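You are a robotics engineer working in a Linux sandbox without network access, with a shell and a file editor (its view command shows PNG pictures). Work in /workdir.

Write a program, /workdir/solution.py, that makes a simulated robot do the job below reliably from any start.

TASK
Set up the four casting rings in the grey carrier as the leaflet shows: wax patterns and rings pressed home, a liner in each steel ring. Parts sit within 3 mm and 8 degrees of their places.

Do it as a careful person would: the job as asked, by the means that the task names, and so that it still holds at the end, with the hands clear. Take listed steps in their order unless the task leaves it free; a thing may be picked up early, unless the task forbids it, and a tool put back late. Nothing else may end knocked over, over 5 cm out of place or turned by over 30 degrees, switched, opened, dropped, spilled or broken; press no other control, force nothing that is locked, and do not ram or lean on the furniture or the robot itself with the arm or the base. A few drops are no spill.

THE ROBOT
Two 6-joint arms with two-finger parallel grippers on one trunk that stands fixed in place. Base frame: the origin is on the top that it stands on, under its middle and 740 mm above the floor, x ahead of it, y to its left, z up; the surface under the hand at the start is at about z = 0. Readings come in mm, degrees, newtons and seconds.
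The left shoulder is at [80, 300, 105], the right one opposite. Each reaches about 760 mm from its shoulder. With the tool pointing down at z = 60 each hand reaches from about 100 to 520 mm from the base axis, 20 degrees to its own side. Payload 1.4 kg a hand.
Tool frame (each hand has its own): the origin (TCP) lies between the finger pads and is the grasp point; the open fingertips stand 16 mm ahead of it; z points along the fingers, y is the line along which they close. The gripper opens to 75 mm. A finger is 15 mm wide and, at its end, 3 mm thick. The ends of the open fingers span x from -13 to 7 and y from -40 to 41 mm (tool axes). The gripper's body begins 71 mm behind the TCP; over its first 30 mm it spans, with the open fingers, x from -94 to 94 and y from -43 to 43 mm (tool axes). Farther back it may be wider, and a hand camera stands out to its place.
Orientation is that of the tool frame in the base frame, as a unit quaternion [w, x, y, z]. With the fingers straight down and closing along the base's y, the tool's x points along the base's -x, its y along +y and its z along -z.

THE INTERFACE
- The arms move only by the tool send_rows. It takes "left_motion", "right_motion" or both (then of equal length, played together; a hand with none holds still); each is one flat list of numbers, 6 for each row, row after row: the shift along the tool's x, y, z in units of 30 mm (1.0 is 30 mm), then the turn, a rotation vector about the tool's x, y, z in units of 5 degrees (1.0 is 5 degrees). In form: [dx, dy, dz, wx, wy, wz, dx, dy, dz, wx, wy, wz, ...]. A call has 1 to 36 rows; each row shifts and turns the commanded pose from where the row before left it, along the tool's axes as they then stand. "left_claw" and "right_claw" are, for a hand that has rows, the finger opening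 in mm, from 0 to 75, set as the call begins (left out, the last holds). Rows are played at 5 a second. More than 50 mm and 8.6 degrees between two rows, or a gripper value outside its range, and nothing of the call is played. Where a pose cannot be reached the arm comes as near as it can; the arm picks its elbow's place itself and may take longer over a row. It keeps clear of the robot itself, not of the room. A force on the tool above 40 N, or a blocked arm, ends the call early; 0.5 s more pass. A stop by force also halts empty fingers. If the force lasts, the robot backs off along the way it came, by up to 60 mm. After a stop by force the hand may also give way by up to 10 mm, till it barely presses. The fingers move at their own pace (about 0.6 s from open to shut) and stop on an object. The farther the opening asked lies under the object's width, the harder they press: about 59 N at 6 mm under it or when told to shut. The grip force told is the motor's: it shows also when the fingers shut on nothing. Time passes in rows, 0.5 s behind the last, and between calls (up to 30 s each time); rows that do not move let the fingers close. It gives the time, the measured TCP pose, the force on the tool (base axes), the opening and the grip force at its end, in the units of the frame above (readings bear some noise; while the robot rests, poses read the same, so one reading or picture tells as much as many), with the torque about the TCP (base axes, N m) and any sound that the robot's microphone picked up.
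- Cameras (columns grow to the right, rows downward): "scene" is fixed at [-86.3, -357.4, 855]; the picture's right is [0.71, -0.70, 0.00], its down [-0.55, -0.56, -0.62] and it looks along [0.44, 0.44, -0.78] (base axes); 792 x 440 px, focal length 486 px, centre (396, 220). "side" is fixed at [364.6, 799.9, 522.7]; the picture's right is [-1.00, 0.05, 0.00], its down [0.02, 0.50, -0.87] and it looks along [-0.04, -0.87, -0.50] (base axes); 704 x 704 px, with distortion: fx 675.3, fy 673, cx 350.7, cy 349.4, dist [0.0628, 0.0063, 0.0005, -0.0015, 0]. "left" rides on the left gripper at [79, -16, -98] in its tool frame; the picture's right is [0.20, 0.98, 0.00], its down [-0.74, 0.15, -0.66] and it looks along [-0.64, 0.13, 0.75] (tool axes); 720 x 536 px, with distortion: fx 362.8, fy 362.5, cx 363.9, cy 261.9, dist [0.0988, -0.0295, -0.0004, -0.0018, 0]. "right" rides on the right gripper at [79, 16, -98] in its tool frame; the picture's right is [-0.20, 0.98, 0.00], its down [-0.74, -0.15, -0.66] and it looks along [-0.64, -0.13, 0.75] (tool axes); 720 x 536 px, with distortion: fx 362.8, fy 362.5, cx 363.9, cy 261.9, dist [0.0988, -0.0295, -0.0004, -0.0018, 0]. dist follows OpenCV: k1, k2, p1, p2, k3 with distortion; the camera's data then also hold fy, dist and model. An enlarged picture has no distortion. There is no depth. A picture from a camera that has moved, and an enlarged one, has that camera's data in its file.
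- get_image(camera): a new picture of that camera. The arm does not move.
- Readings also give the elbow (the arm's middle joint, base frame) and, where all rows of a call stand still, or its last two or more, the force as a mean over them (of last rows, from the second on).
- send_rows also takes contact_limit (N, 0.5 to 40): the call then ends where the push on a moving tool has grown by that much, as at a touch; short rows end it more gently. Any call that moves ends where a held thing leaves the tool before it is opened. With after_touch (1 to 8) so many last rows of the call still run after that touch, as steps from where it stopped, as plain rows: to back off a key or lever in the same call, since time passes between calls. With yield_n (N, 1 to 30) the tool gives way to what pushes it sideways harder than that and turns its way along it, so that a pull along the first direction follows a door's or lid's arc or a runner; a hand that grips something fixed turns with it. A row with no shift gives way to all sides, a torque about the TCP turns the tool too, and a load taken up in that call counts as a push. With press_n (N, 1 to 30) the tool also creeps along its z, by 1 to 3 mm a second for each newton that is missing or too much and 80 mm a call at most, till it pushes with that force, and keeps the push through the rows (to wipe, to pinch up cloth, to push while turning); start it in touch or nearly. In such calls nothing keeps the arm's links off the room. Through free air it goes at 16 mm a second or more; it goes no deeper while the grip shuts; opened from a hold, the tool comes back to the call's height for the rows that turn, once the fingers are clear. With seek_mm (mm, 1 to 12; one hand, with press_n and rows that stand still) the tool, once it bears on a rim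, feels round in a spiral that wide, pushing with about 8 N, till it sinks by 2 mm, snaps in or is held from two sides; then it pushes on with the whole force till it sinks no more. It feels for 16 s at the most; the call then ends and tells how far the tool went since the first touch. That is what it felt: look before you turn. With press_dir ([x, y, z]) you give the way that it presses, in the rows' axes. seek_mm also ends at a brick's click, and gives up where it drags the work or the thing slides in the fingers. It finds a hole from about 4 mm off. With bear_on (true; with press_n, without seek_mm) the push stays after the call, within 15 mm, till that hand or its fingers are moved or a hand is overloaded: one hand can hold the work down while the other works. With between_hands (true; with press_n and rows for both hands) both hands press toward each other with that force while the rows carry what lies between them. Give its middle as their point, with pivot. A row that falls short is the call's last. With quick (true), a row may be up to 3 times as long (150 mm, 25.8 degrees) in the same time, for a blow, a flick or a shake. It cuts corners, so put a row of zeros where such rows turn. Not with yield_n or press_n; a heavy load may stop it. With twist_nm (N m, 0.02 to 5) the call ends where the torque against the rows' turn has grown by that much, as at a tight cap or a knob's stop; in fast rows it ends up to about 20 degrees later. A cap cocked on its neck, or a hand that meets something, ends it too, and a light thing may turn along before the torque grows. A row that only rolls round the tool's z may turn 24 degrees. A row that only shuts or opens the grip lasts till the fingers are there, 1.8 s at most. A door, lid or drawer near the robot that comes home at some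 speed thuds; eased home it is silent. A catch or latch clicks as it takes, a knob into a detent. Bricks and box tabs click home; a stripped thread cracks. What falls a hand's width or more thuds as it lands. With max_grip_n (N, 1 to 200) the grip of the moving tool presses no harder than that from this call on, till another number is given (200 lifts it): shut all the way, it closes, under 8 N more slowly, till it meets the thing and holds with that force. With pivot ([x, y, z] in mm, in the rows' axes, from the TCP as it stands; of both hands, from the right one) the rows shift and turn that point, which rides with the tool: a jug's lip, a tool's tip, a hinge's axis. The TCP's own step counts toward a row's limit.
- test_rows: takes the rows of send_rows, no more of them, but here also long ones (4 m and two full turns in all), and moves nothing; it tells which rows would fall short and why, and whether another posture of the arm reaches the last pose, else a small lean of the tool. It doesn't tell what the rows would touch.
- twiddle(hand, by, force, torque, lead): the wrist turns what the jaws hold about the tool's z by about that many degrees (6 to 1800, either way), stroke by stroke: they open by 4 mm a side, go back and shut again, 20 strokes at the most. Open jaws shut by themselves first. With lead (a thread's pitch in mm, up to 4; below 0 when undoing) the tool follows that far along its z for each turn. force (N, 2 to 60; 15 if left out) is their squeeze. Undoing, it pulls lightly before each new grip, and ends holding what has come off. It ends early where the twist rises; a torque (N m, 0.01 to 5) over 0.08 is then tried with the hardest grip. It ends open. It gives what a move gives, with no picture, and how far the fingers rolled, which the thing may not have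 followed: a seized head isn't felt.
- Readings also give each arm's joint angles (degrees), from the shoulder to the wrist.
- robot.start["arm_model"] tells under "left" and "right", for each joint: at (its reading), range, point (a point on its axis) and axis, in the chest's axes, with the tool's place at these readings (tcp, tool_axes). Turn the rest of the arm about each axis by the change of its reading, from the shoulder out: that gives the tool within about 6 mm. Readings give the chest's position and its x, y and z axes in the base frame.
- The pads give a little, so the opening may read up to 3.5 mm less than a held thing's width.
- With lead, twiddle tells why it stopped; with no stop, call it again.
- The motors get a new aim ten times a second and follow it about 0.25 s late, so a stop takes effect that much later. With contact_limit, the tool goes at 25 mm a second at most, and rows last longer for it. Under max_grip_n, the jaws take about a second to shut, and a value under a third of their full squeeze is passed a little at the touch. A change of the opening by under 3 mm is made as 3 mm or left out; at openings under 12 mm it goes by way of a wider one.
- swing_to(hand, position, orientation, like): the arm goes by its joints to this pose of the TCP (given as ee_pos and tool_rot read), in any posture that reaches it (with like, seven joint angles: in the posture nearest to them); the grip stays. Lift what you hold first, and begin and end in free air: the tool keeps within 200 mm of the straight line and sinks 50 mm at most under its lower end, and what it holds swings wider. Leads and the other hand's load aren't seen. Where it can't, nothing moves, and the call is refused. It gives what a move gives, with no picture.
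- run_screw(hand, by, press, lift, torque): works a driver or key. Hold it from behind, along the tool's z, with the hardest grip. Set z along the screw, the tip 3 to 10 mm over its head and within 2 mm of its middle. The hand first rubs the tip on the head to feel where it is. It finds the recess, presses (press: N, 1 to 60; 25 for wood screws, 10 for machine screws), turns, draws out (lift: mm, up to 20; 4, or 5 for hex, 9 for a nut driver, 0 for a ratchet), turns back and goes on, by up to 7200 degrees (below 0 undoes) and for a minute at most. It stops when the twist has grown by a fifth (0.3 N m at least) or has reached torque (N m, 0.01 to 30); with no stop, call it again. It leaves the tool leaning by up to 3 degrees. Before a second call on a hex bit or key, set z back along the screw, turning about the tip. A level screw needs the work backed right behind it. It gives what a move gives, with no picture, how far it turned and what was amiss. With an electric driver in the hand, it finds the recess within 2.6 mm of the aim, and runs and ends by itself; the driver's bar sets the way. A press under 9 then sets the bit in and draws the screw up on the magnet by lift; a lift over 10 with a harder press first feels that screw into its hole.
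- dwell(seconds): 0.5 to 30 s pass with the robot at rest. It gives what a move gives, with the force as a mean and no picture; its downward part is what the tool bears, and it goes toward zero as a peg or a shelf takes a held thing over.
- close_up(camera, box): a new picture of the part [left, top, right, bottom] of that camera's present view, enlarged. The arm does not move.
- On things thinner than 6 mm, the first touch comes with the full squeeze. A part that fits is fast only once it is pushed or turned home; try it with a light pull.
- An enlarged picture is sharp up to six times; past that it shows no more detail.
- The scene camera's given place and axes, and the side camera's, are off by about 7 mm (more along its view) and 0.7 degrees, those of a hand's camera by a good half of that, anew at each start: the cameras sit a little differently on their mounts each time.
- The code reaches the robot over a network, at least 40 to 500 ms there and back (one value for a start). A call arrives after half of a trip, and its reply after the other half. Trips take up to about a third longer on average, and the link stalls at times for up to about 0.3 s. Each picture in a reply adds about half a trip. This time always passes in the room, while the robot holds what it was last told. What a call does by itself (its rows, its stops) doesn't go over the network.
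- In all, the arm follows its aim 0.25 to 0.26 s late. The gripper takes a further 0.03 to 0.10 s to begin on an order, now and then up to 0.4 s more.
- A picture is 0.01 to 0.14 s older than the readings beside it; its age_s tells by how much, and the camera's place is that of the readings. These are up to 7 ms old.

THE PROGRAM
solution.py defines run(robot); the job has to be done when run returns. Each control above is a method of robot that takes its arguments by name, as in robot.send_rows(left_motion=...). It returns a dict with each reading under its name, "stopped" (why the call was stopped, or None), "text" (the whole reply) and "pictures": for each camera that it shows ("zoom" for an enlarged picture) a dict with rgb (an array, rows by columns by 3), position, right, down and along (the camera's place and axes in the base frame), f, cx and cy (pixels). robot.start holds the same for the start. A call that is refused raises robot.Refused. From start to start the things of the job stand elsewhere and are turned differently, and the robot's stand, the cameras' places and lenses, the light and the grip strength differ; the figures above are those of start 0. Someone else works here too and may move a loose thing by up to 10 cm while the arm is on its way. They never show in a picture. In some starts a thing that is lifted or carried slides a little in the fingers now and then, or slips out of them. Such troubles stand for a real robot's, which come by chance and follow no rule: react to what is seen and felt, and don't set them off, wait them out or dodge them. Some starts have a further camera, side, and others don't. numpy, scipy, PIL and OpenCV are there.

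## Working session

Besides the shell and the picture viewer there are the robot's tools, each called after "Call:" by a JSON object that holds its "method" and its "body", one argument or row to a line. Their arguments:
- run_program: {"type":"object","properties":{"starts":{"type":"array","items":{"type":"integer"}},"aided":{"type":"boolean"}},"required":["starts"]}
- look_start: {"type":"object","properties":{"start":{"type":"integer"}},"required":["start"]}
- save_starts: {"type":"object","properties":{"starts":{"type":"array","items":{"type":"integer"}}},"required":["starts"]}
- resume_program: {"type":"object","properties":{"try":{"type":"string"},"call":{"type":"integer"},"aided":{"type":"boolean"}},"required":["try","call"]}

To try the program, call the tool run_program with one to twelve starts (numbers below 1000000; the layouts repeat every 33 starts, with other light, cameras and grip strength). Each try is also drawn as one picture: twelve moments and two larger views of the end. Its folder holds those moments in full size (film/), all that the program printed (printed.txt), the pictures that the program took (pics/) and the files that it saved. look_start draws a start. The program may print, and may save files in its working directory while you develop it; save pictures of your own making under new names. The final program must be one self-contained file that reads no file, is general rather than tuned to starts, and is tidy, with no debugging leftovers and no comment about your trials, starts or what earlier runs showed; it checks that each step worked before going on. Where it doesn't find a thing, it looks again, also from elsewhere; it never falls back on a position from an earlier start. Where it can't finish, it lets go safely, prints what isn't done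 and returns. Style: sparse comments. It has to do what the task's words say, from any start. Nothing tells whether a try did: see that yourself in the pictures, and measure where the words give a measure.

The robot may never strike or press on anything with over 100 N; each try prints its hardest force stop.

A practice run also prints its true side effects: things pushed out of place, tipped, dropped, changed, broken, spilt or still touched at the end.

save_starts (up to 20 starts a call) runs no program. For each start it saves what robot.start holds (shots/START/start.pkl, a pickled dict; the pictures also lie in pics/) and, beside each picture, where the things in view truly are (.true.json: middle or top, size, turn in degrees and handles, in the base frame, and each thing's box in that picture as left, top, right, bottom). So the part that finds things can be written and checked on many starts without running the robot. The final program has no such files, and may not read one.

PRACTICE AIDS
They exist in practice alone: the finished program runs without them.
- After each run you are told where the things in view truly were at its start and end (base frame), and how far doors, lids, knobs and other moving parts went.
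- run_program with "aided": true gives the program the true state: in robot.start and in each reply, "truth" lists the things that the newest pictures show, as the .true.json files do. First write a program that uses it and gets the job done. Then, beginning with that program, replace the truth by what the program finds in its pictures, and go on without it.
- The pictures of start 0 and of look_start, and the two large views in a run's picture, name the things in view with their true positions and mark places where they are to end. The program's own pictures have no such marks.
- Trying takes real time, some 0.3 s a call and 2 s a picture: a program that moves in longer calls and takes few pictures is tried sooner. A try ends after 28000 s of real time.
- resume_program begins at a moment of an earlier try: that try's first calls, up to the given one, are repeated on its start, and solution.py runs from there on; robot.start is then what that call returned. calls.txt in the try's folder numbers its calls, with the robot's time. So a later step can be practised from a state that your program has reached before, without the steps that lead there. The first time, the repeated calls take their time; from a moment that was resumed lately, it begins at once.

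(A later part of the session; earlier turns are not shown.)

```bash
cd /workdir; cat src/d_things.py
```

```text
# ---------------------------------------------------------------- the things on the table

def tube(radius, wall, height):
    return Shape(circles=[(0, 0, z, r) for r in (radius, radius - wall) for z in (height, 0)],
                 walls=[(radius, 0, radius, height)], solids=[(radius - wall, radius, 0, height)])


def sprue_base(radius):
    return Shape(circles=[(0, 0, 17, radius), (0, 0, 22, 5.6), (0, 0, 0, radius), (0, 0, 17, radius - 2.5),
                          (0, 0, 22, 3.55)], walls=[(radius, 0, radius, 17), (11, 4.7, 5.6, 22)],
                 solids=[(radius - 2.5, radius, 0, 17), (0, radius, 0, 4.7), (0, 5.6, 0, 22), (0, 8, 0, 14)])


def wax_pattern(colour, count, spread):
    """A stem with a ball, and large and small crowns in turn around it."""
    crowns = [(turn(Z, k * 2 * np.pi / count) @ shift(spread, 0, 32.7), np.array([(4.5, 5, 3.1), (3.3, 4.3, 3.1)][k % 2]), 3.3)
              for k in range(count)]
    shape = Shape(circles=[(0, 0, .2, 1.2)], walls=[(2, 1.5, 2, 17)], solids=[(0, 1.2, .2, 2), (0, 2, 1.5, 19)],
                  lumps=crowns + [(shift(z=21.2), np.array([3.9, 3.9, 4.1]), 1.9)], colour=colour)
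    shape.radius, shape.height, shape.crowns = 5 + .77 * spread, 36, np.array([T[:3, 3] for T, _, _ in crowns])
    shape.balls = np.array([(0, 0, 2, 2), (0, 0, 10, 2), (0, 0, 21, 4)] + [(*crown, 4.5) for crown in shape.crowns])
    return shape


class Part:
    def __init__(self, kind, pocket, name, colour, shape, rests):
        """rests lists the poses in which the part can lie on the table, with its middle over the origin."""
        self.kind, self.pocket, self.name, self.colour, self.shape = kind, pocket, name, colour, shape
        self.rests, self.pose, self.trouble = rests, None, 'what it goes into is not ready'
        self.placed = self.seen = self.snapped = self.doubted = self.done = False
        self.frame, self.clearance, self.cleared = 32 if kind == 'pattern' else 52, 9, 0
        self.soft = kind != 'pattern' and 'steel' not in name
        self.middle, self.squash = shape.height / 2 * UP, np.eye(4)

    @property
    def centre(self):
        return apply(self.pose, self.middle)

    @property
    def opening(self):
        return min(75, 2 * (self.shape.radius + self.clearance))

    @property
    def underside(self):
        """The height of the lowest point."""
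        if self.kind == 'pattern':
            return (apply(self.pose, self.shape.balls[:, :3])[:, 2] - self.shape.balls[:, 3]).min()
        _, outer, bottom, top = self.shape.solids.T
        return (self.pose[2, 3] + self.pose[2, 2] * np.array([bottom, top]) - outer * np.sin(lean(self.pose))).min()

    def distance(self, points):
        p = apply(inv(self.pose), points.reshape(-1, 3)).reshape(points.shape)
        if self.kind == 'pattern':
            return (length(p[..., None, :] - self.shape.balls[:, :3]) - self.shape.balls[:, 3]).min(-1)
        height = 18 if self.kind == 'base' else self.shape.height
        return slab_distance(length(p[..., :2]) - self.shape.radius, abs(p[..., 2] - height / 2) - height / 2)

    def is_gone(self, views):
        """Whether pictures show bare table where the part was."""
        if self.kind == 'pattern':
            points = apply(self.pose, grid([-3, 0, 3], [-3, 0, 3], [21, 31]))
        else:
            points = apply(self.pose @ turn(Z, np.arange(6) * np.pi / 3), grid([self.shape.radius - 4], [0], [4, 13]))
        empty, seen = emptiness(views, points.reshape(-1, 3))
        return empty.sum() > .8 * seen.sum()

    def hides(self, eye, points):
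        rays = unit(eye - points)
        along = ((self.centre - points) * rays).sum(-1)
        hidden = length(points + np.maximum(along, 0)[:, None] * rays - self.centre) < 42
        steps = np.maximum(along[hidden, None] + np.arange(-40, 40, 1.2), 1.5)
        marched = apply(inv(self.pose), (points[hidden, None] + rays[hidden, None] * steps[..., None]).reshape(-1, 3))
        hidden[hidden] = self.shape.contains(marched, .4).reshape(steps.shape).any(-1)
        return hidden


class Carrier:
    name = 'carrier'
    shape = Shape(circles=DISCS.circles + [(*POCKETS[c], 14, BASE_RADII[c] + .75) for c in COLOURS],
                  lines=[((75 * s, -60, 14), (75 * s, 60, 14)) for s in (-1, 1)]
                  + [((-62, 73 * s, 14), (62, 73 * s, 14)) for s in (-1, 1)])

    def __init__(self, pose):
        self.pose = pose

    def distance(self, points):
        p = apply(inv(self.pose), points.reshape(-1, 3)).reshape(points.shape)
        return slab_distance(abs(p[..., 0]) - 75, abs(p[..., 1]) - 73, p[..., 2] - 14)

    def hides(self, eye, points):
        return self.distance(points) < 1


def slab_distance(*gaps):
    gaps = np.stack(gaps, -1)
    return length(np.maximum(gaps, 0)) + np.minimum(gaps.max(-1), 0)


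def parts_list():
    """The parts in the order of the leaflet's steps."""
    def lying(height, tilt, middle):
        return shift(z=height) @ turn(Y, tilt * DEG) @ shift(z=-middle)

    parts = [Part('base', c, c + ' sprue base', c, sprue_base(BASE_RADII[c]), [np.eye(4)]) for c in COLOURS]
    parts += [Part('pattern', c, c + ' wax pattern', c, wax_pattern(c, count, spread),
                   [lying(1.7 + 18 * np.cos(tilt * DEG), tilt, 18)])
              for c, count, spread, tilt in zip(COLOURS, (1, 2, 3, 4), (0, 6.2, 7.7, 9.3), (87, 87, 77, 72))]
    for kind, pocket, name, colour, radius, wall, height in [
            ('ring', 'red', 'small steel ring', 'grey', 17, 1.5, 54),
            ('ring', 'green', 'green silicone ring', 'green', 20, 2.9, 54),
            ('ring', 'yellow', 'yellow silicone ring', 'yellow', 22.5, 2.9, 54),
            ('ring', 'blue', 'large steel ring', 'grey', 25, 1.5, 54),
            ('liner', 'red', 'small ring liner', 'grey', 14.7, 1.5, 50),
            ('liner', 'blue', 'large ring liner', 'grey', 22.7, 1.5, 50)]:
        parts.append(Part(kind, pocket, name, colour, tube(radius, wall, height),
                          [np.eye(4), lying(radius, 90, height / 2)]))
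    return parts


def mean_over_views(views, points, judge):
    """The mean of judge(view, selection) over the views that show each point."""
    total, count = np.zeros(len(points)), np.zeros(len(points))
    for view in views:
        weight = view.shows(points) * np.clip(2.4 - length(points - view.eye) / 250, 0, 1)
        if weight.any():
            total[weight > 0] += weight[weight > 0] * judge(view, weight > 0)
            count += weight
    return total / (count + .7)


def colour_score(views, colour, points):
    return mean_over_views(views, points, lambda view, k: view.sample(view.colour(colour), view.project(points[k])))


def likeness(views, part, T, slack):
    """How well the pictures agree with a part at each of many poses that may be slack mm off."""
    def sides(view, k, z, aside):
        across = unit(np.cross(T[k, :3, 2], T[k, :3, 3] - view.eye))
        return apply(T[k], z[:, None] * UP) + aside[:, None] * across[:, None]

    def rims(view, k):
        out, along = spokes(12)
        r, _, _, top = part.shape.walls[0]
        points = apply(T[k], np.vstack([r * out + z * UP for _, _, z, r in part.shape.circles[:2]]))
        points = np.hstack([points, sides(view, k, *grid(np.array([.2, .5, .8]) * top, [-r, r]).T)])
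        tangents = np.vstack([along, along, [UP] * 6]) @ np.swapaxes(T[k, :3, :3], 1, 2)
        return view.agreement(points, tangents, slack).mean(-1)

    def stem(view, k):
        z, aside, worth = np.array([(2, 0, 2), (6, 0, 1), (10, 0, 1), (14, 0, 1), (18, 0, 1), (21, 2, 1), (21, -2, 1),
                                    (26, 0, 1), (-3.5, 0, -2)]
                                   + [(z, aside, -1.2) for z in (1, 7, 13) for aside in (-4.5, 4.5)]).T
        return view.sample(view.colour(part.colour), view.project(sides(view, k, z, aside))) @ worth / 9

    return mean_over_views(views, apply(T, part.middle / 2), stem if part.kind == 'pattern' else rims)


def support(views, shape, T, slack, screens=()):
    """How strongly the pictures show a shape's outline, from 0 to 1."""
    found = [view.agreement(apply(T, points), tangents @ T[:3, :3].T, slack, shape.colour)
             for view in views for points, tangents in [visible_outline(view, shape, T, 2., screens)] if len(points)]
    return np.concatenate([np.zeros(25), *found]).mean()


def candidates(views, part, places, count):
    """The likeliest resting poses of a part over some places on the table, each with a score."""
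    found = []
    for rest in part.rests:
        upright = lean(rest) == 0
        probe = apply(rest, part.middle) + (UP * 8 if part.kind == 'base' else 0)
        kept = places if upright and part.colour == 'grey' else \
            places[colour_score(views, part.colour, places + probe) > (.5 if part.colour == 'grey' else .3)]
        yaws = np.arange(0, 1 if upright else 360 if part.kind == 'pattern' else 180, 9) * DEG
        poses = (shift(*kept.T)[:, None] @ turn(Z, yaws) @ rest).reshape(-1, 4, 4)
        scores, centres = likeness(views, part, poses, 2), apply(poses, part.middle)
        for _ in range(count):
            if not (scores > .12).any():
                break
            score, T, centre = scores.max(), poses[scores.argmax()], centres[scores.argmax()]
            scores[length(centres - centre) < 15] = 0
            if part.kind != 'pattern':
                near = sorted((v for v in views if v.shows(centre)), key=lambda view: length(view.eye - centre))[:7]
                T = fit(near, part.shape, T, shift(*centre), [4, 4, 1, .02, .02, .15], (4, 3, 2, 1.5), 3.)[0]
                score = support(near, part.shape, T, 1)
            found.append((score, T))
    return sorted(found, key=lambda pair: -pair[0])


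def best_spin(views, part, T, screens=()):
    """The pose turned about the part's own axis so that its crowns agree with the pictures."""
    poses = T @ turn(Z, np.arange(0, 360 if part.kind == 'pattern' else 1, 10) * DEG)
    return max(poses, key=lambda pose: support(views, part.shape, pose, 1.3, screens))


def measure(views, part, spread, screens):
    """Finds a part on the table from a rough pose. Gives its pose and the share of its outline that matches."""
    x, pivot = np.zeros(6), shift(*part.centre)
    for scale in (1, .6, .3):
        trials = x + rng.normal(size=(1200, 6)) * scale
        scores = likeness(views, part, nudged(part.pose, trials * spread, pivot), 2.5 * scale) - .008 * (trials ** 2).sum(-1)
        x = trials[np.argsort(-scores)[:8]].mean(0)
    T = best_spin(views, part, nudged(part.pose, x * spread, pivot), screens)
    T, _ = search(views, part.shape, T, shift(*apply(T, part.middle)), spread / 2, screens, finest=1.)
    return search(views, part.shape, best_spin(views, part, T, screens), shift(*apply(T, part.middle)), spread / 3, screens, 1., 1.)


class Leaflet:
    WIDTH, HEIGHT, LEAN = 420, 265, .53

    def __init__(self, pose):
        self.pose = pose

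    def distance(self, points):
        x, y, z = np.moveaxis(apply(inv(self.pose), points.reshape(-1, 3)).reshape(points.shape), -1, 0)
        return slab_distance((self.LEAN * z - x) / np.hypot(1, self.LEAN), abs(y) - self.WIDTH / 2, z - self.HEIGHT) - 3


def emptiness(views, points):
    """For each point, how many pictures show bare table through it, and how many show it at all."""
    empty, seen = np.zeros((2, len(points)))
    for view in views:
        near = np.flatnonzero(abs(points - view.eye)[:, :2].max(-1) < 520)
        pixels = view.project(points[near])
        shown = view.sample(view.robot_depth(), pixels) > 1e5
        table = cv2.erode(view.colour('table').astype(np.uint8), np.ones((3, 3))) > 0
        empty[near] += shown & view.sample(table, pixels)
        seen[near] += shown
    return empty, seen


def footprint_scores(views, poses, inside, outside):
    """For each pose of a footprint, how well the table is covered inside it and bare outside."""
    low, high = poses[:, :2, 3].min(0) - 240, poses[:, :2, 3].max(0) + 240
    xs, ys = (np.arange(a, b, 2.) for a, b in zip(low, high))
    empty, seen = emptiness(views, grid(xs, ys, [0.]))
    covered = (np.clip(1 - 6 * empty / (seen + .1), -1, 1) * (seen > 0)).reshape(len(xs), -1)
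    return sum(sign * ndimage.map_coordinates(covered, ((apply(poses, point)[:, :2] - low) / 2).T, order=0)
               for points, sign in ((inside, 1), (outside, -1)) for point in points)


def find_leaflets(views):
    half = Leaflet.WIDTH / 2
    inside = np.vstack([grid([3, 30], np.linspace(3 - half, half - 3, 12), [0]),
                        grid([10, 20, 40], [3 - half, half - 3], [0])])
    outside = np.vstack([grid([-3, -8], np.linspace(-half, half, 12), [0]),
                         grid([10, 20, 40], [-3 - half, half + 3], [0])])
    x, y, yaw = grid(np.arange(420, 620, 3), np.arange(-700, 750, 4), np.arange(-15, 16) * DEG).T
    poses, leaflets = shift(x, y) @ turn(Z, yaw), []
    scores = footprint_scores(views, poses, inside, outside)
    while scores.max() > 15:
        k = scores.argmax()
        leaflets.append(Leaflet(poses[k]))
        scores[abs(y - y[k]) < Leaflet.WIDTH] = 0
    return leaflets


def track_carrier(views, last):
    """The carrier's rough pose, somewhere around its last one."""
    x, y, yaw = grid(np.arange(-130, 131, 2.5), np.arange(-130, 131, 2.5), np.arange(-30, 31, 2) * DEG).T
    poses, along = shift(x, y) @ last @ turn(Z, yaw), np.linspace(-58, 58, 9)
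    inside, outside = (np.vstack([grid([-75 - gap, 75 + gap], along, [0]), grid(along, [-73 - gap, 73 + gap], [0])])
                       for gap in (-2, 4))
    scores = footprint_scores(views, poses, inside, outside)
    x, y, yaw = (v[scores > scores.max() - 1.5].mean() for v in (x, y, yaw))
    return shift(x, y) @ last @ turn(Z, yaw)


class Clutter:
    """Whatever else stands on the table: the space that no picture shows to be empty."""
    STEP, CORNER = 5., np.array([-60., -520., 2.])

    def __init__(self, views):
        shape = (146, 270, 22)
        points = self.CORNER + self.STEP * grid(*map(np.arange, shape))
        empty, seen = (a.reshape(shape) for a in emptiness(views, points))
        solid, points = empty < np.clip(.25 * seen, .5, 3.5), points.reshape(*shape, 3)
        solid[..., 3:] = np.logical_and.accumulate(solid[..., 3:], -1)
        self.ground, self.bare = points[..., 0, :] * [1, 1, 0], ~solid[..., 0]
        self.table = ndimage.binary_closing(np.pad(self.bare, 10), iterations=9)[10:-10, 10:-10]
        crowded = (self.ground[..., 1] < -100) & (self.ground[..., 0] > 130)
        self.height = (solid * points[..., 2]).max(-1) * (self.table | crowded)
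        self.height = np.where(self.ground[..., 0] < 130, np.minimum(self.height, 5), self.height)
        self.explain([])

    def explain(self, things):
        """Takes known things off the map."""
        for thing in things:
            margin = 8 if isinstance(thing, Part) else 18
            self.height *= np.minimum(*(thing.distance(self.ground + z * UP) for z in (4, 15))) > margin
        blobs = ndimage.label(ndimage.binary_opening(self.height > 0, np.ones((3, 3))))[0]
        large = (blobs > 0) & (np.bincount(blobs.ravel())[blobs] > 30)
        self.height = ndimage.grey_opening(self.height, (2, 2)) * ndimage.binary_dilation(large)
        self.field = ndimage.distance_transform_edt(np.arange(40) * self.STEP > self.height[..., None] - 1) * self.STEP

    def carve(self, views):
        """Lowers the map where closer pictures show bare table through it."""
        taken = self.height > 0
        levels = self.CORNER[2] + self.STEP * np.arange(22)
        empty, _ = emptiness(views, (self.ground[taken][:, None] + levels[:, None] * UP).reshape(-1, 3))
        self.height[taken] = (levels * (empty.reshape(-1, 22) == 0) * (levels <= self.height[taken][:, None])).max(-1)
        self.explain([])

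    def cells(self, points):
        return np.moveaxis((points - self.CORNER) / self.STEP, -1, 0)

    def on_table(self, points):
        return ndimage.map_coordinates(self.table, self.cells(points)[:2], order=0)

    def distance(self, points):
        return ndimage.map_coordinates(self.field, self.cells(points), order=1, mode='nearest') - self.STEP / 2
```

```bash
cd /workdir; cat src/e_world.py
```

```text
# ---------------------------------------------------------------- the room and the ways through it

MAST = np.array([(0, 0, 15, 58)] + [(-.28 * z, 0, z, 42) for z in range(60, 700, 35)], float)
ARM_FOOT = np.array([(60, 300, z, 52) for z in (20, 65)], float)
TIPS = 24


class World:
    def __init__(self, robot):
        self.robot = robot
        self.arms = [Arm(robot, name) for name in ('left', 'right')]
        self.parts, self.leaflets, self.clutter, self.carrier = parts_list(), [], None, None
        self.views, self.in_doubt = [], False

    def loose(self, ignore=()):
        """The parts whose place is known and that no hand holds."""
        return [p for p in self.parts if p.pose is not None and p not in ignore and all(p is not a.held for a in self.arms)]

    def other(self, arm):
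        return self.arms[arm is self.arms[0]]

    def robot_balls(self, arm):
        """All of the robot that does not belong to this arm's moving links."""
        other = self.other(arm)
        return np.vstack([MAST, ARM_FOOT, ARM_FOOT * [1, -1, 1, 1], other.balls(other.q, other.width, load=False)])

    def look(self, arm, point=None, half=None):
        other = self.other(arm)
        fingers = place_balls(other.tool, finger_balls(FINGER_FILLING, other.width))
        return View(arm, np.vstack([self.robot_balls(arm), fingers, arm.balls(arm.q, arm.width)[-14:]]), point, half)

    def apart(self, balls, arm, q):
        """The distance between balls and an arm at given joint angles."""
        theirs = arm.balls(q, arm.width)
        mine, theirs = (b[..., np.r_[0:52:5, 52:b.shape[-2]], :] for b in (balls, theirs))
        return (length(mine[..., None, :3] - theirs[:, :3]) - mine[..., None, 3] - theirs[:, 3]).min((-1, -2))

    def room(self, arm, q, width, ignore=(), load=True, alone=False):
        """The least distance between an arm and everything else. Fingertips may touch the table and the carrier."""
        balls = arm.balls(q, width, load)
        p, r = balls[..., :3], balls[..., 3]
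        x, y, z = np.moveaxis(p, -1, 0)
        if self.clutter is None:
            gap = np.minimum.reduce([(455 + .5 * z - x) * .89, z - np.clip(60 - .5 * (y + 100), 60, 100), 720 - abs(y)])
        else:
            gap = np.minimum(z, self.carrier.distance(p)) + 4 + 16 * (np.arange(z.shape[-1]) < TIPS)
            for thing in [self.clutter] + self.leaflets + self.loose(ignore):
                gap = np.minimum(gap, thing.distance(p))
        gap, other = np.minimum((gap - r)[..., :-3].min(-1), arm.body_gap(q, balls) / 2), self.other(arm)
        return gap if alone else np.minimum(gap, self.apart(balls, other, other.q) - 15 - arm.shyness)

    def margins(self, arm, q, width):
        """The room, and the height over anything that may have been put on the table unseen."""
        balls = arm.balls(q, width)[..., :-5, :]
        return np.stack([self.room(arm, q, width), (balls[..., 2] - balls[..., 3]).min(-1) - 32], -1)

    def route(self, arm, goal, width):
        """Joint waypoints to a goal, with margins that may shrink only near either end."""
        start = arm.q
        ends = np.array([start, goal])
        levers = np.array([500, 500, 400, 280, 220, 150.])
        at_ends = self.margins(arm, ends, width)

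        def passable(a, b):
            q = np.linspace(a, b, int(length((b - a) * levers) / 25) + 3)
            away = length((q[:, None] - ends) * levers)[..., None]
            return (self.margins(arm, q, width) > np.minimum(18, (at_ends - 2 + .1 * away).min(1))).all()

        if passable(start, goal):
            return [goal]
        trees = [[start]], [[goal]]
        for k in range(400):
            t = (k % 2, rng.uniform())[k > 11]
            T = arm.tool_at(start + t * (goal - start))
            q = arm.joints_for(shift(z=rng.uniform(20, 100)) @ T) if k < 12 else \
                start + t * (goal - start) + rng.normal([0, -8, -12, 0, 0, 0], 6 + k / 20) * DEG * [1, 1, 1, 1.5, 1.5, 2]
            q = np.clip(q, arm.low + 3 * DEG, arm.high - 3 * DEG)
            if np.isnan(q).any() or self.margins(arm, q, width).min() < (18, 10)[k % 3 == 2]:
                continue
            found = []
            for tree in trees:
                near = sorted(tree, key=lambda path: length((path[-1] - q) * levers))[:2]
                path = next((path for path in [tree[0]] + near if passable(path[-1], q)), None)
                if path:
                    tree.append(path + [q])
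                    found.append(path)
            if len(found) == 2:
                return found[0][1:] + [q] + found[1][::-1]
        raise Setback('no free way')

    def travel(self, arm, goal, width=None):
        if np.isnan(goal).any():
            raise Setback('out of reach')
        arm.follow(self.route(arm, goal, arm.width if width is None else max(width, arm.width)), width=width, hold=2)

    def park(self, arm):
        goal = np.array([55 * arm.side, -25, 5, -12, 0, 0]) * DEG
        if abs(arm.q - goal).max() > 4 * DEG:
            self.travel(arm, goal)

    def sees(self, arm, q, points, width=0.):
        """Which points the camera would see from these joint angles."""
        camera = arm.tool_at(q) @ arm.lens_pose()
        p = apply(inv(camera), points)
        inside = (abs(p[:, 0]) < .85 * p[:, 2]) & (p[:, 1] > -.62 * p[:, 2]) & (p[:, 1] < .25 * p[:, 2])
        own = arm.balls(q, width)
        balls = np.vstack([np.delete(own, np.s_[69:76], 0), self.robot_balls(arm)])
        inside[inside] = ~blocked(camera[:3, 3], points[inside], balls + [0, 0, 0, 2])
        return inside, camera[:3, 3]

    def survey_poses(self, arm, count):
        """Joint angles from which the camera covers this arm's half of the table."""
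        points = grid(np.arange(0, 601, 30), np.arange(-90, 750 if arm.side > 0 else 420, 30) * arm.side, [10.])
        q = rng.uniform([-100, -60, -50, -50, -40, -112], [100, 50, 45, -5, 40, 112], (2500, 6)) * DEG
        T = arm.tool_at(q)
        q = q[(T[:, 2, 3] > 110) & (T[:, 2, 3] < 300) & ((T @ arm.mount)[:, 2, 2] < -.45)]
        q = q[self.room(arm, q, 0) > 30]
        worth = []
        for pose in q:
            seen, eye = self.sees(arm, pose, points)
            reach = length(points - eye)
            worth.append(seen * np.clip((520 - reach) / 150, 0, 1) * np.clip((eye[2] / reach - .5) / .2, 0, 1))
        worth, wanted, chosen = np.array(worth), np.ones(len(points)), []
        for _ in range(count):
            best = (worth @ wanted).argmax()
            wanted *= 1 - .65 * worth[best]
            worth[abs(q - q[best]).max(-1) < 15 * DEG] = 0
            chosen.append(q[best])
        return chosen

    def tour(self, arm, poses):
        """Takes a whole picture at each of the poses."""
        poses, views = list(poses), []
        while poses:
            q = poses.pop(int(length((np.array(poses) - arm.q) * [2, 1, 1, 1, 1, 1]).argmin()))
            try:
                self.travel(arm, q, 0)
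                views.append(self.look(arm))
            except Setback:
                continue
        self.views += views
        return views

    def survey(self):
        self.views = []
        for arm in self.arms:
            self.tour(arm, self.survey_poses(arm, 10 if arm.side > 0 else 7))
            self.park(arm)

    def target_poses(self, arm, point, count, taken):
        """Joint angles that differ as much as may be and all see a point."""
        corners, q = point + grid([-60, 0, 60], [-60, 0, 60], [0]), np.zeros((0, 6))
        for far in (300, 300, 400, 520, 700):
            more = look_poses(arm, point, (.65 * far, far), 4000)
            more = more[arm.tool_at(more)[:, 2, 3] < 280][:500]
            q = np.vstack([q] + [pose for pose in more[self.room(arm, more, 0) > 28]
                                 for seen, eye in [self.sees(arm, pose, corners)]
                                 if seen.all() and eye[2] > .3 * length(eye - point)])
            if len(q) > 4 * count:
                break
        chosen = []
        for _ in range(min(count, len(q))):
            others = np.array(taken + chosen or [arm.q])
            chosen.append(q[length((q[:, None] - others) * [2, 1.5, 1.5, 1, 1, .6]).min(-1).argmax()])
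        return chosen

    def balance(self):
        """Takes each camera's colour cast from the table, and where it sees its own fingertips."""
        points = grid(np.arange(120, 430, 10), np.arange(-280, 300, 10), [0.])
        for arm in self.arms:
            views = [view for view in self.views if view.arm is arm]
            if views:
                samples = [view.sample(view.chroma(), view.project(points))[view.shows(points)] for view in views]
                arm.cast = (np.median(np.vstack(samples), 0) - TABLE_CHROMA).astype(np.float32)
                arm.fingertip = find_fingertip(views)
        for view in self.views:
            view.cache = {}

    def sight_carrier(self, views):
        return [(view, inv(view.pose) @ T) for view in views for T in [find_discs(view)] if T is not None]

    def get_bearings(self):
        """Looks over the whole table and calibrates both arms on the carrier. Gives the carrier's pose."""
        for arm in self.arms:
            arm.swing(np.r_[arm.q[0], 0, 0, -20 * DEG, 0, arm.q[5]])
        for arm in self.arms:
            self.park(arm)
        for _ in range(3):
            self.survey()
            self.balance()
            sightings = self.sight_carrier(self.views)
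            if not sightings:
                continue
            carrier, misses = calibrate(self.arms, sightings)
            for arm in self.arms:
                taken = []
                for count in (3, 8, 4, 4):
                    if sum(view.arm is arm for view, _ in sightings) < 11 or len(taken) < 8:
                        poses = self.target_poses(arm, carrier[:3, 3], count, taken)
                        sightings += self.sight_carrier(self.tour(arm, poses))
                        carrier, misses = calibrate(self.arms, sightings)
                        taken += poses
                self.park(arm)
            if len(misses) > 9 and np.percentile(misses, 80) < 5:
                for view in self.views:
                    view.update()
                return carrier
        raise Setback('the carrier was not found')

    def map_table(self):
        self.carrier = Carrier(self.get_bearings())
        self.leaflets, self.clutter = find_leaflets(self.views), Clutter(self.views)
        self.find(self.parts, self.views)
        self.clutter.explain([self.carrier] + self.leaflets + self.loose())

    def remap(self):
        """Looks over the table again, for the carrier and for the parts that are not where they were."""
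        for arm in self.arms:
            self.park(arm)
        self.survey()
        self.move_carrier(max((self.fit_carrier(pose) for pose in (self.carrier.pose, track_carrier(self.views, self.carrier.pose))),
                              key=lambda pair: pair[1])[0])
        lost = [part for part in self.parts if not part.placed and (part.pose is None or part.is_gone(self.views))]
        self.clutter = Clutter(self.views)
        self.find(lost, self.views)
        note('found', [(p.name, None if p.pose is None else p.centre) for p in lost])
        self.clutter.explain([self.carrier] + self.leaflets + self.loose())

    def fit_carrier(self, pose):
        self.move_carrier(pose)
        near = sorted(self.views, key=lambda view: length(view.eye - pose[:3, 3]) + 1e3 * ~view.shows(pose[:3, 3]))[:5]
        pose, _ = search(near, self.carrier.shape, pose, pose, [4, 4, .01, 1e-4, 1e-4, .02], self.loose(), 3.)
        note('carrier', pose[:2, 3], support(near, self.carrier.shape, pose, 1.5, self.loose()))
        return pose, support(near, self.carrier.shape, pose, 1.5, self.loose())

    def move_carrier(self, pose):
        for part in self.parts:
            if part.placed:
                part.pose = pose @ inv(self.carrier.pose) @ part.pose
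        self.carrier.pose = pose

    def find(self, parts, views):
        """Searches pictures for parts, wherever nothing else is known to be."""
        for part in parts:
            part.pose = None
        places = grid(np.arange(-30, 660, 3.), np.arange(-400, 800, 3.), [0.])
        places = places[self.clutter.on_table(places)]
        for patterns in (False, True):
            for thing in [self.carrier] + self.leaflets + self.loose():
                places = places[thing.distance(places + 10 * UP) > 3]
            found = [(score, part, T) for part in parts if (part.kind == 'pattern') == patterns
                     for score, T in candidates(views, part, places, 3)]
            for score, part, T in sorted(found, key=lambda entry: -entry[0]):
                free = all(other.distance(apply(T, part.middle) * [1, 1, .5]) > 3 for other in self.loose())
                if part.pose is None and score > .25 and free:
                    part.pose = T

    def viewpoints(self, arm, point, size, subject):
        """Joint angles from which the camera sees around a point, the rays to the camera, and how good each view is."""
        q, eyes, around = [], [], point + grid([-size, 0, size], [-size, 0, size], [0])
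        for near, far in ((150, 250), (220, 340), (320, 520)):
            more = look_poses(arm, point, (near, far), 5000, (-60, 35))[:700]
            for pose in more[self.margins(arm, more, 0).min(-1) > 14][:250]:
                seen, eye = self.sees(arm, pose, around)
                if seen.sum() > 7:
                    q, eyes = q + [pose], eyes + [eye]
            if len(q) > 25:
                break
        if not q:
            raise Setback('it cannot be seen')
        eyes = np.array(eyes)
        rays = around + unit(eyes[:, None] - around) * np.arange(20, 260, 9.)[:, None, None, None]
        hidden = np.any([thing.distance(rays) < 2 for thing in self.leaflets + self.loose(subject) + [self.clutter]], (0, 1))
        return np.array(q), eyes, -length(eyes - point) / 600 - 1.5 * hidden.mean(-1)

    def two_sides(self, point, size, subject):
        """Brings a camera to two places from which it sees a point well, and yields its arm at each."""
        arm = min(self.arms, key=lambda arm: length(arm.shoulder[:3, 3] - point))
        self.park(self.other(arm))
        q, eyes, worth = self.viewpoints(arm, point, size, subject)
        rays = unit(eyes - point)
        first = (worth + rays[:, 2] - length(q - arm.q) / 15).argmax()
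        second = (worth + length(np.cross(rays, rays[first])) + .6 * rays[:, 2] - length(q - q[first]) / 12).argmax()
        for k in (first, second):
            self.travel(arm, q[k], 0)
            yield arm
```

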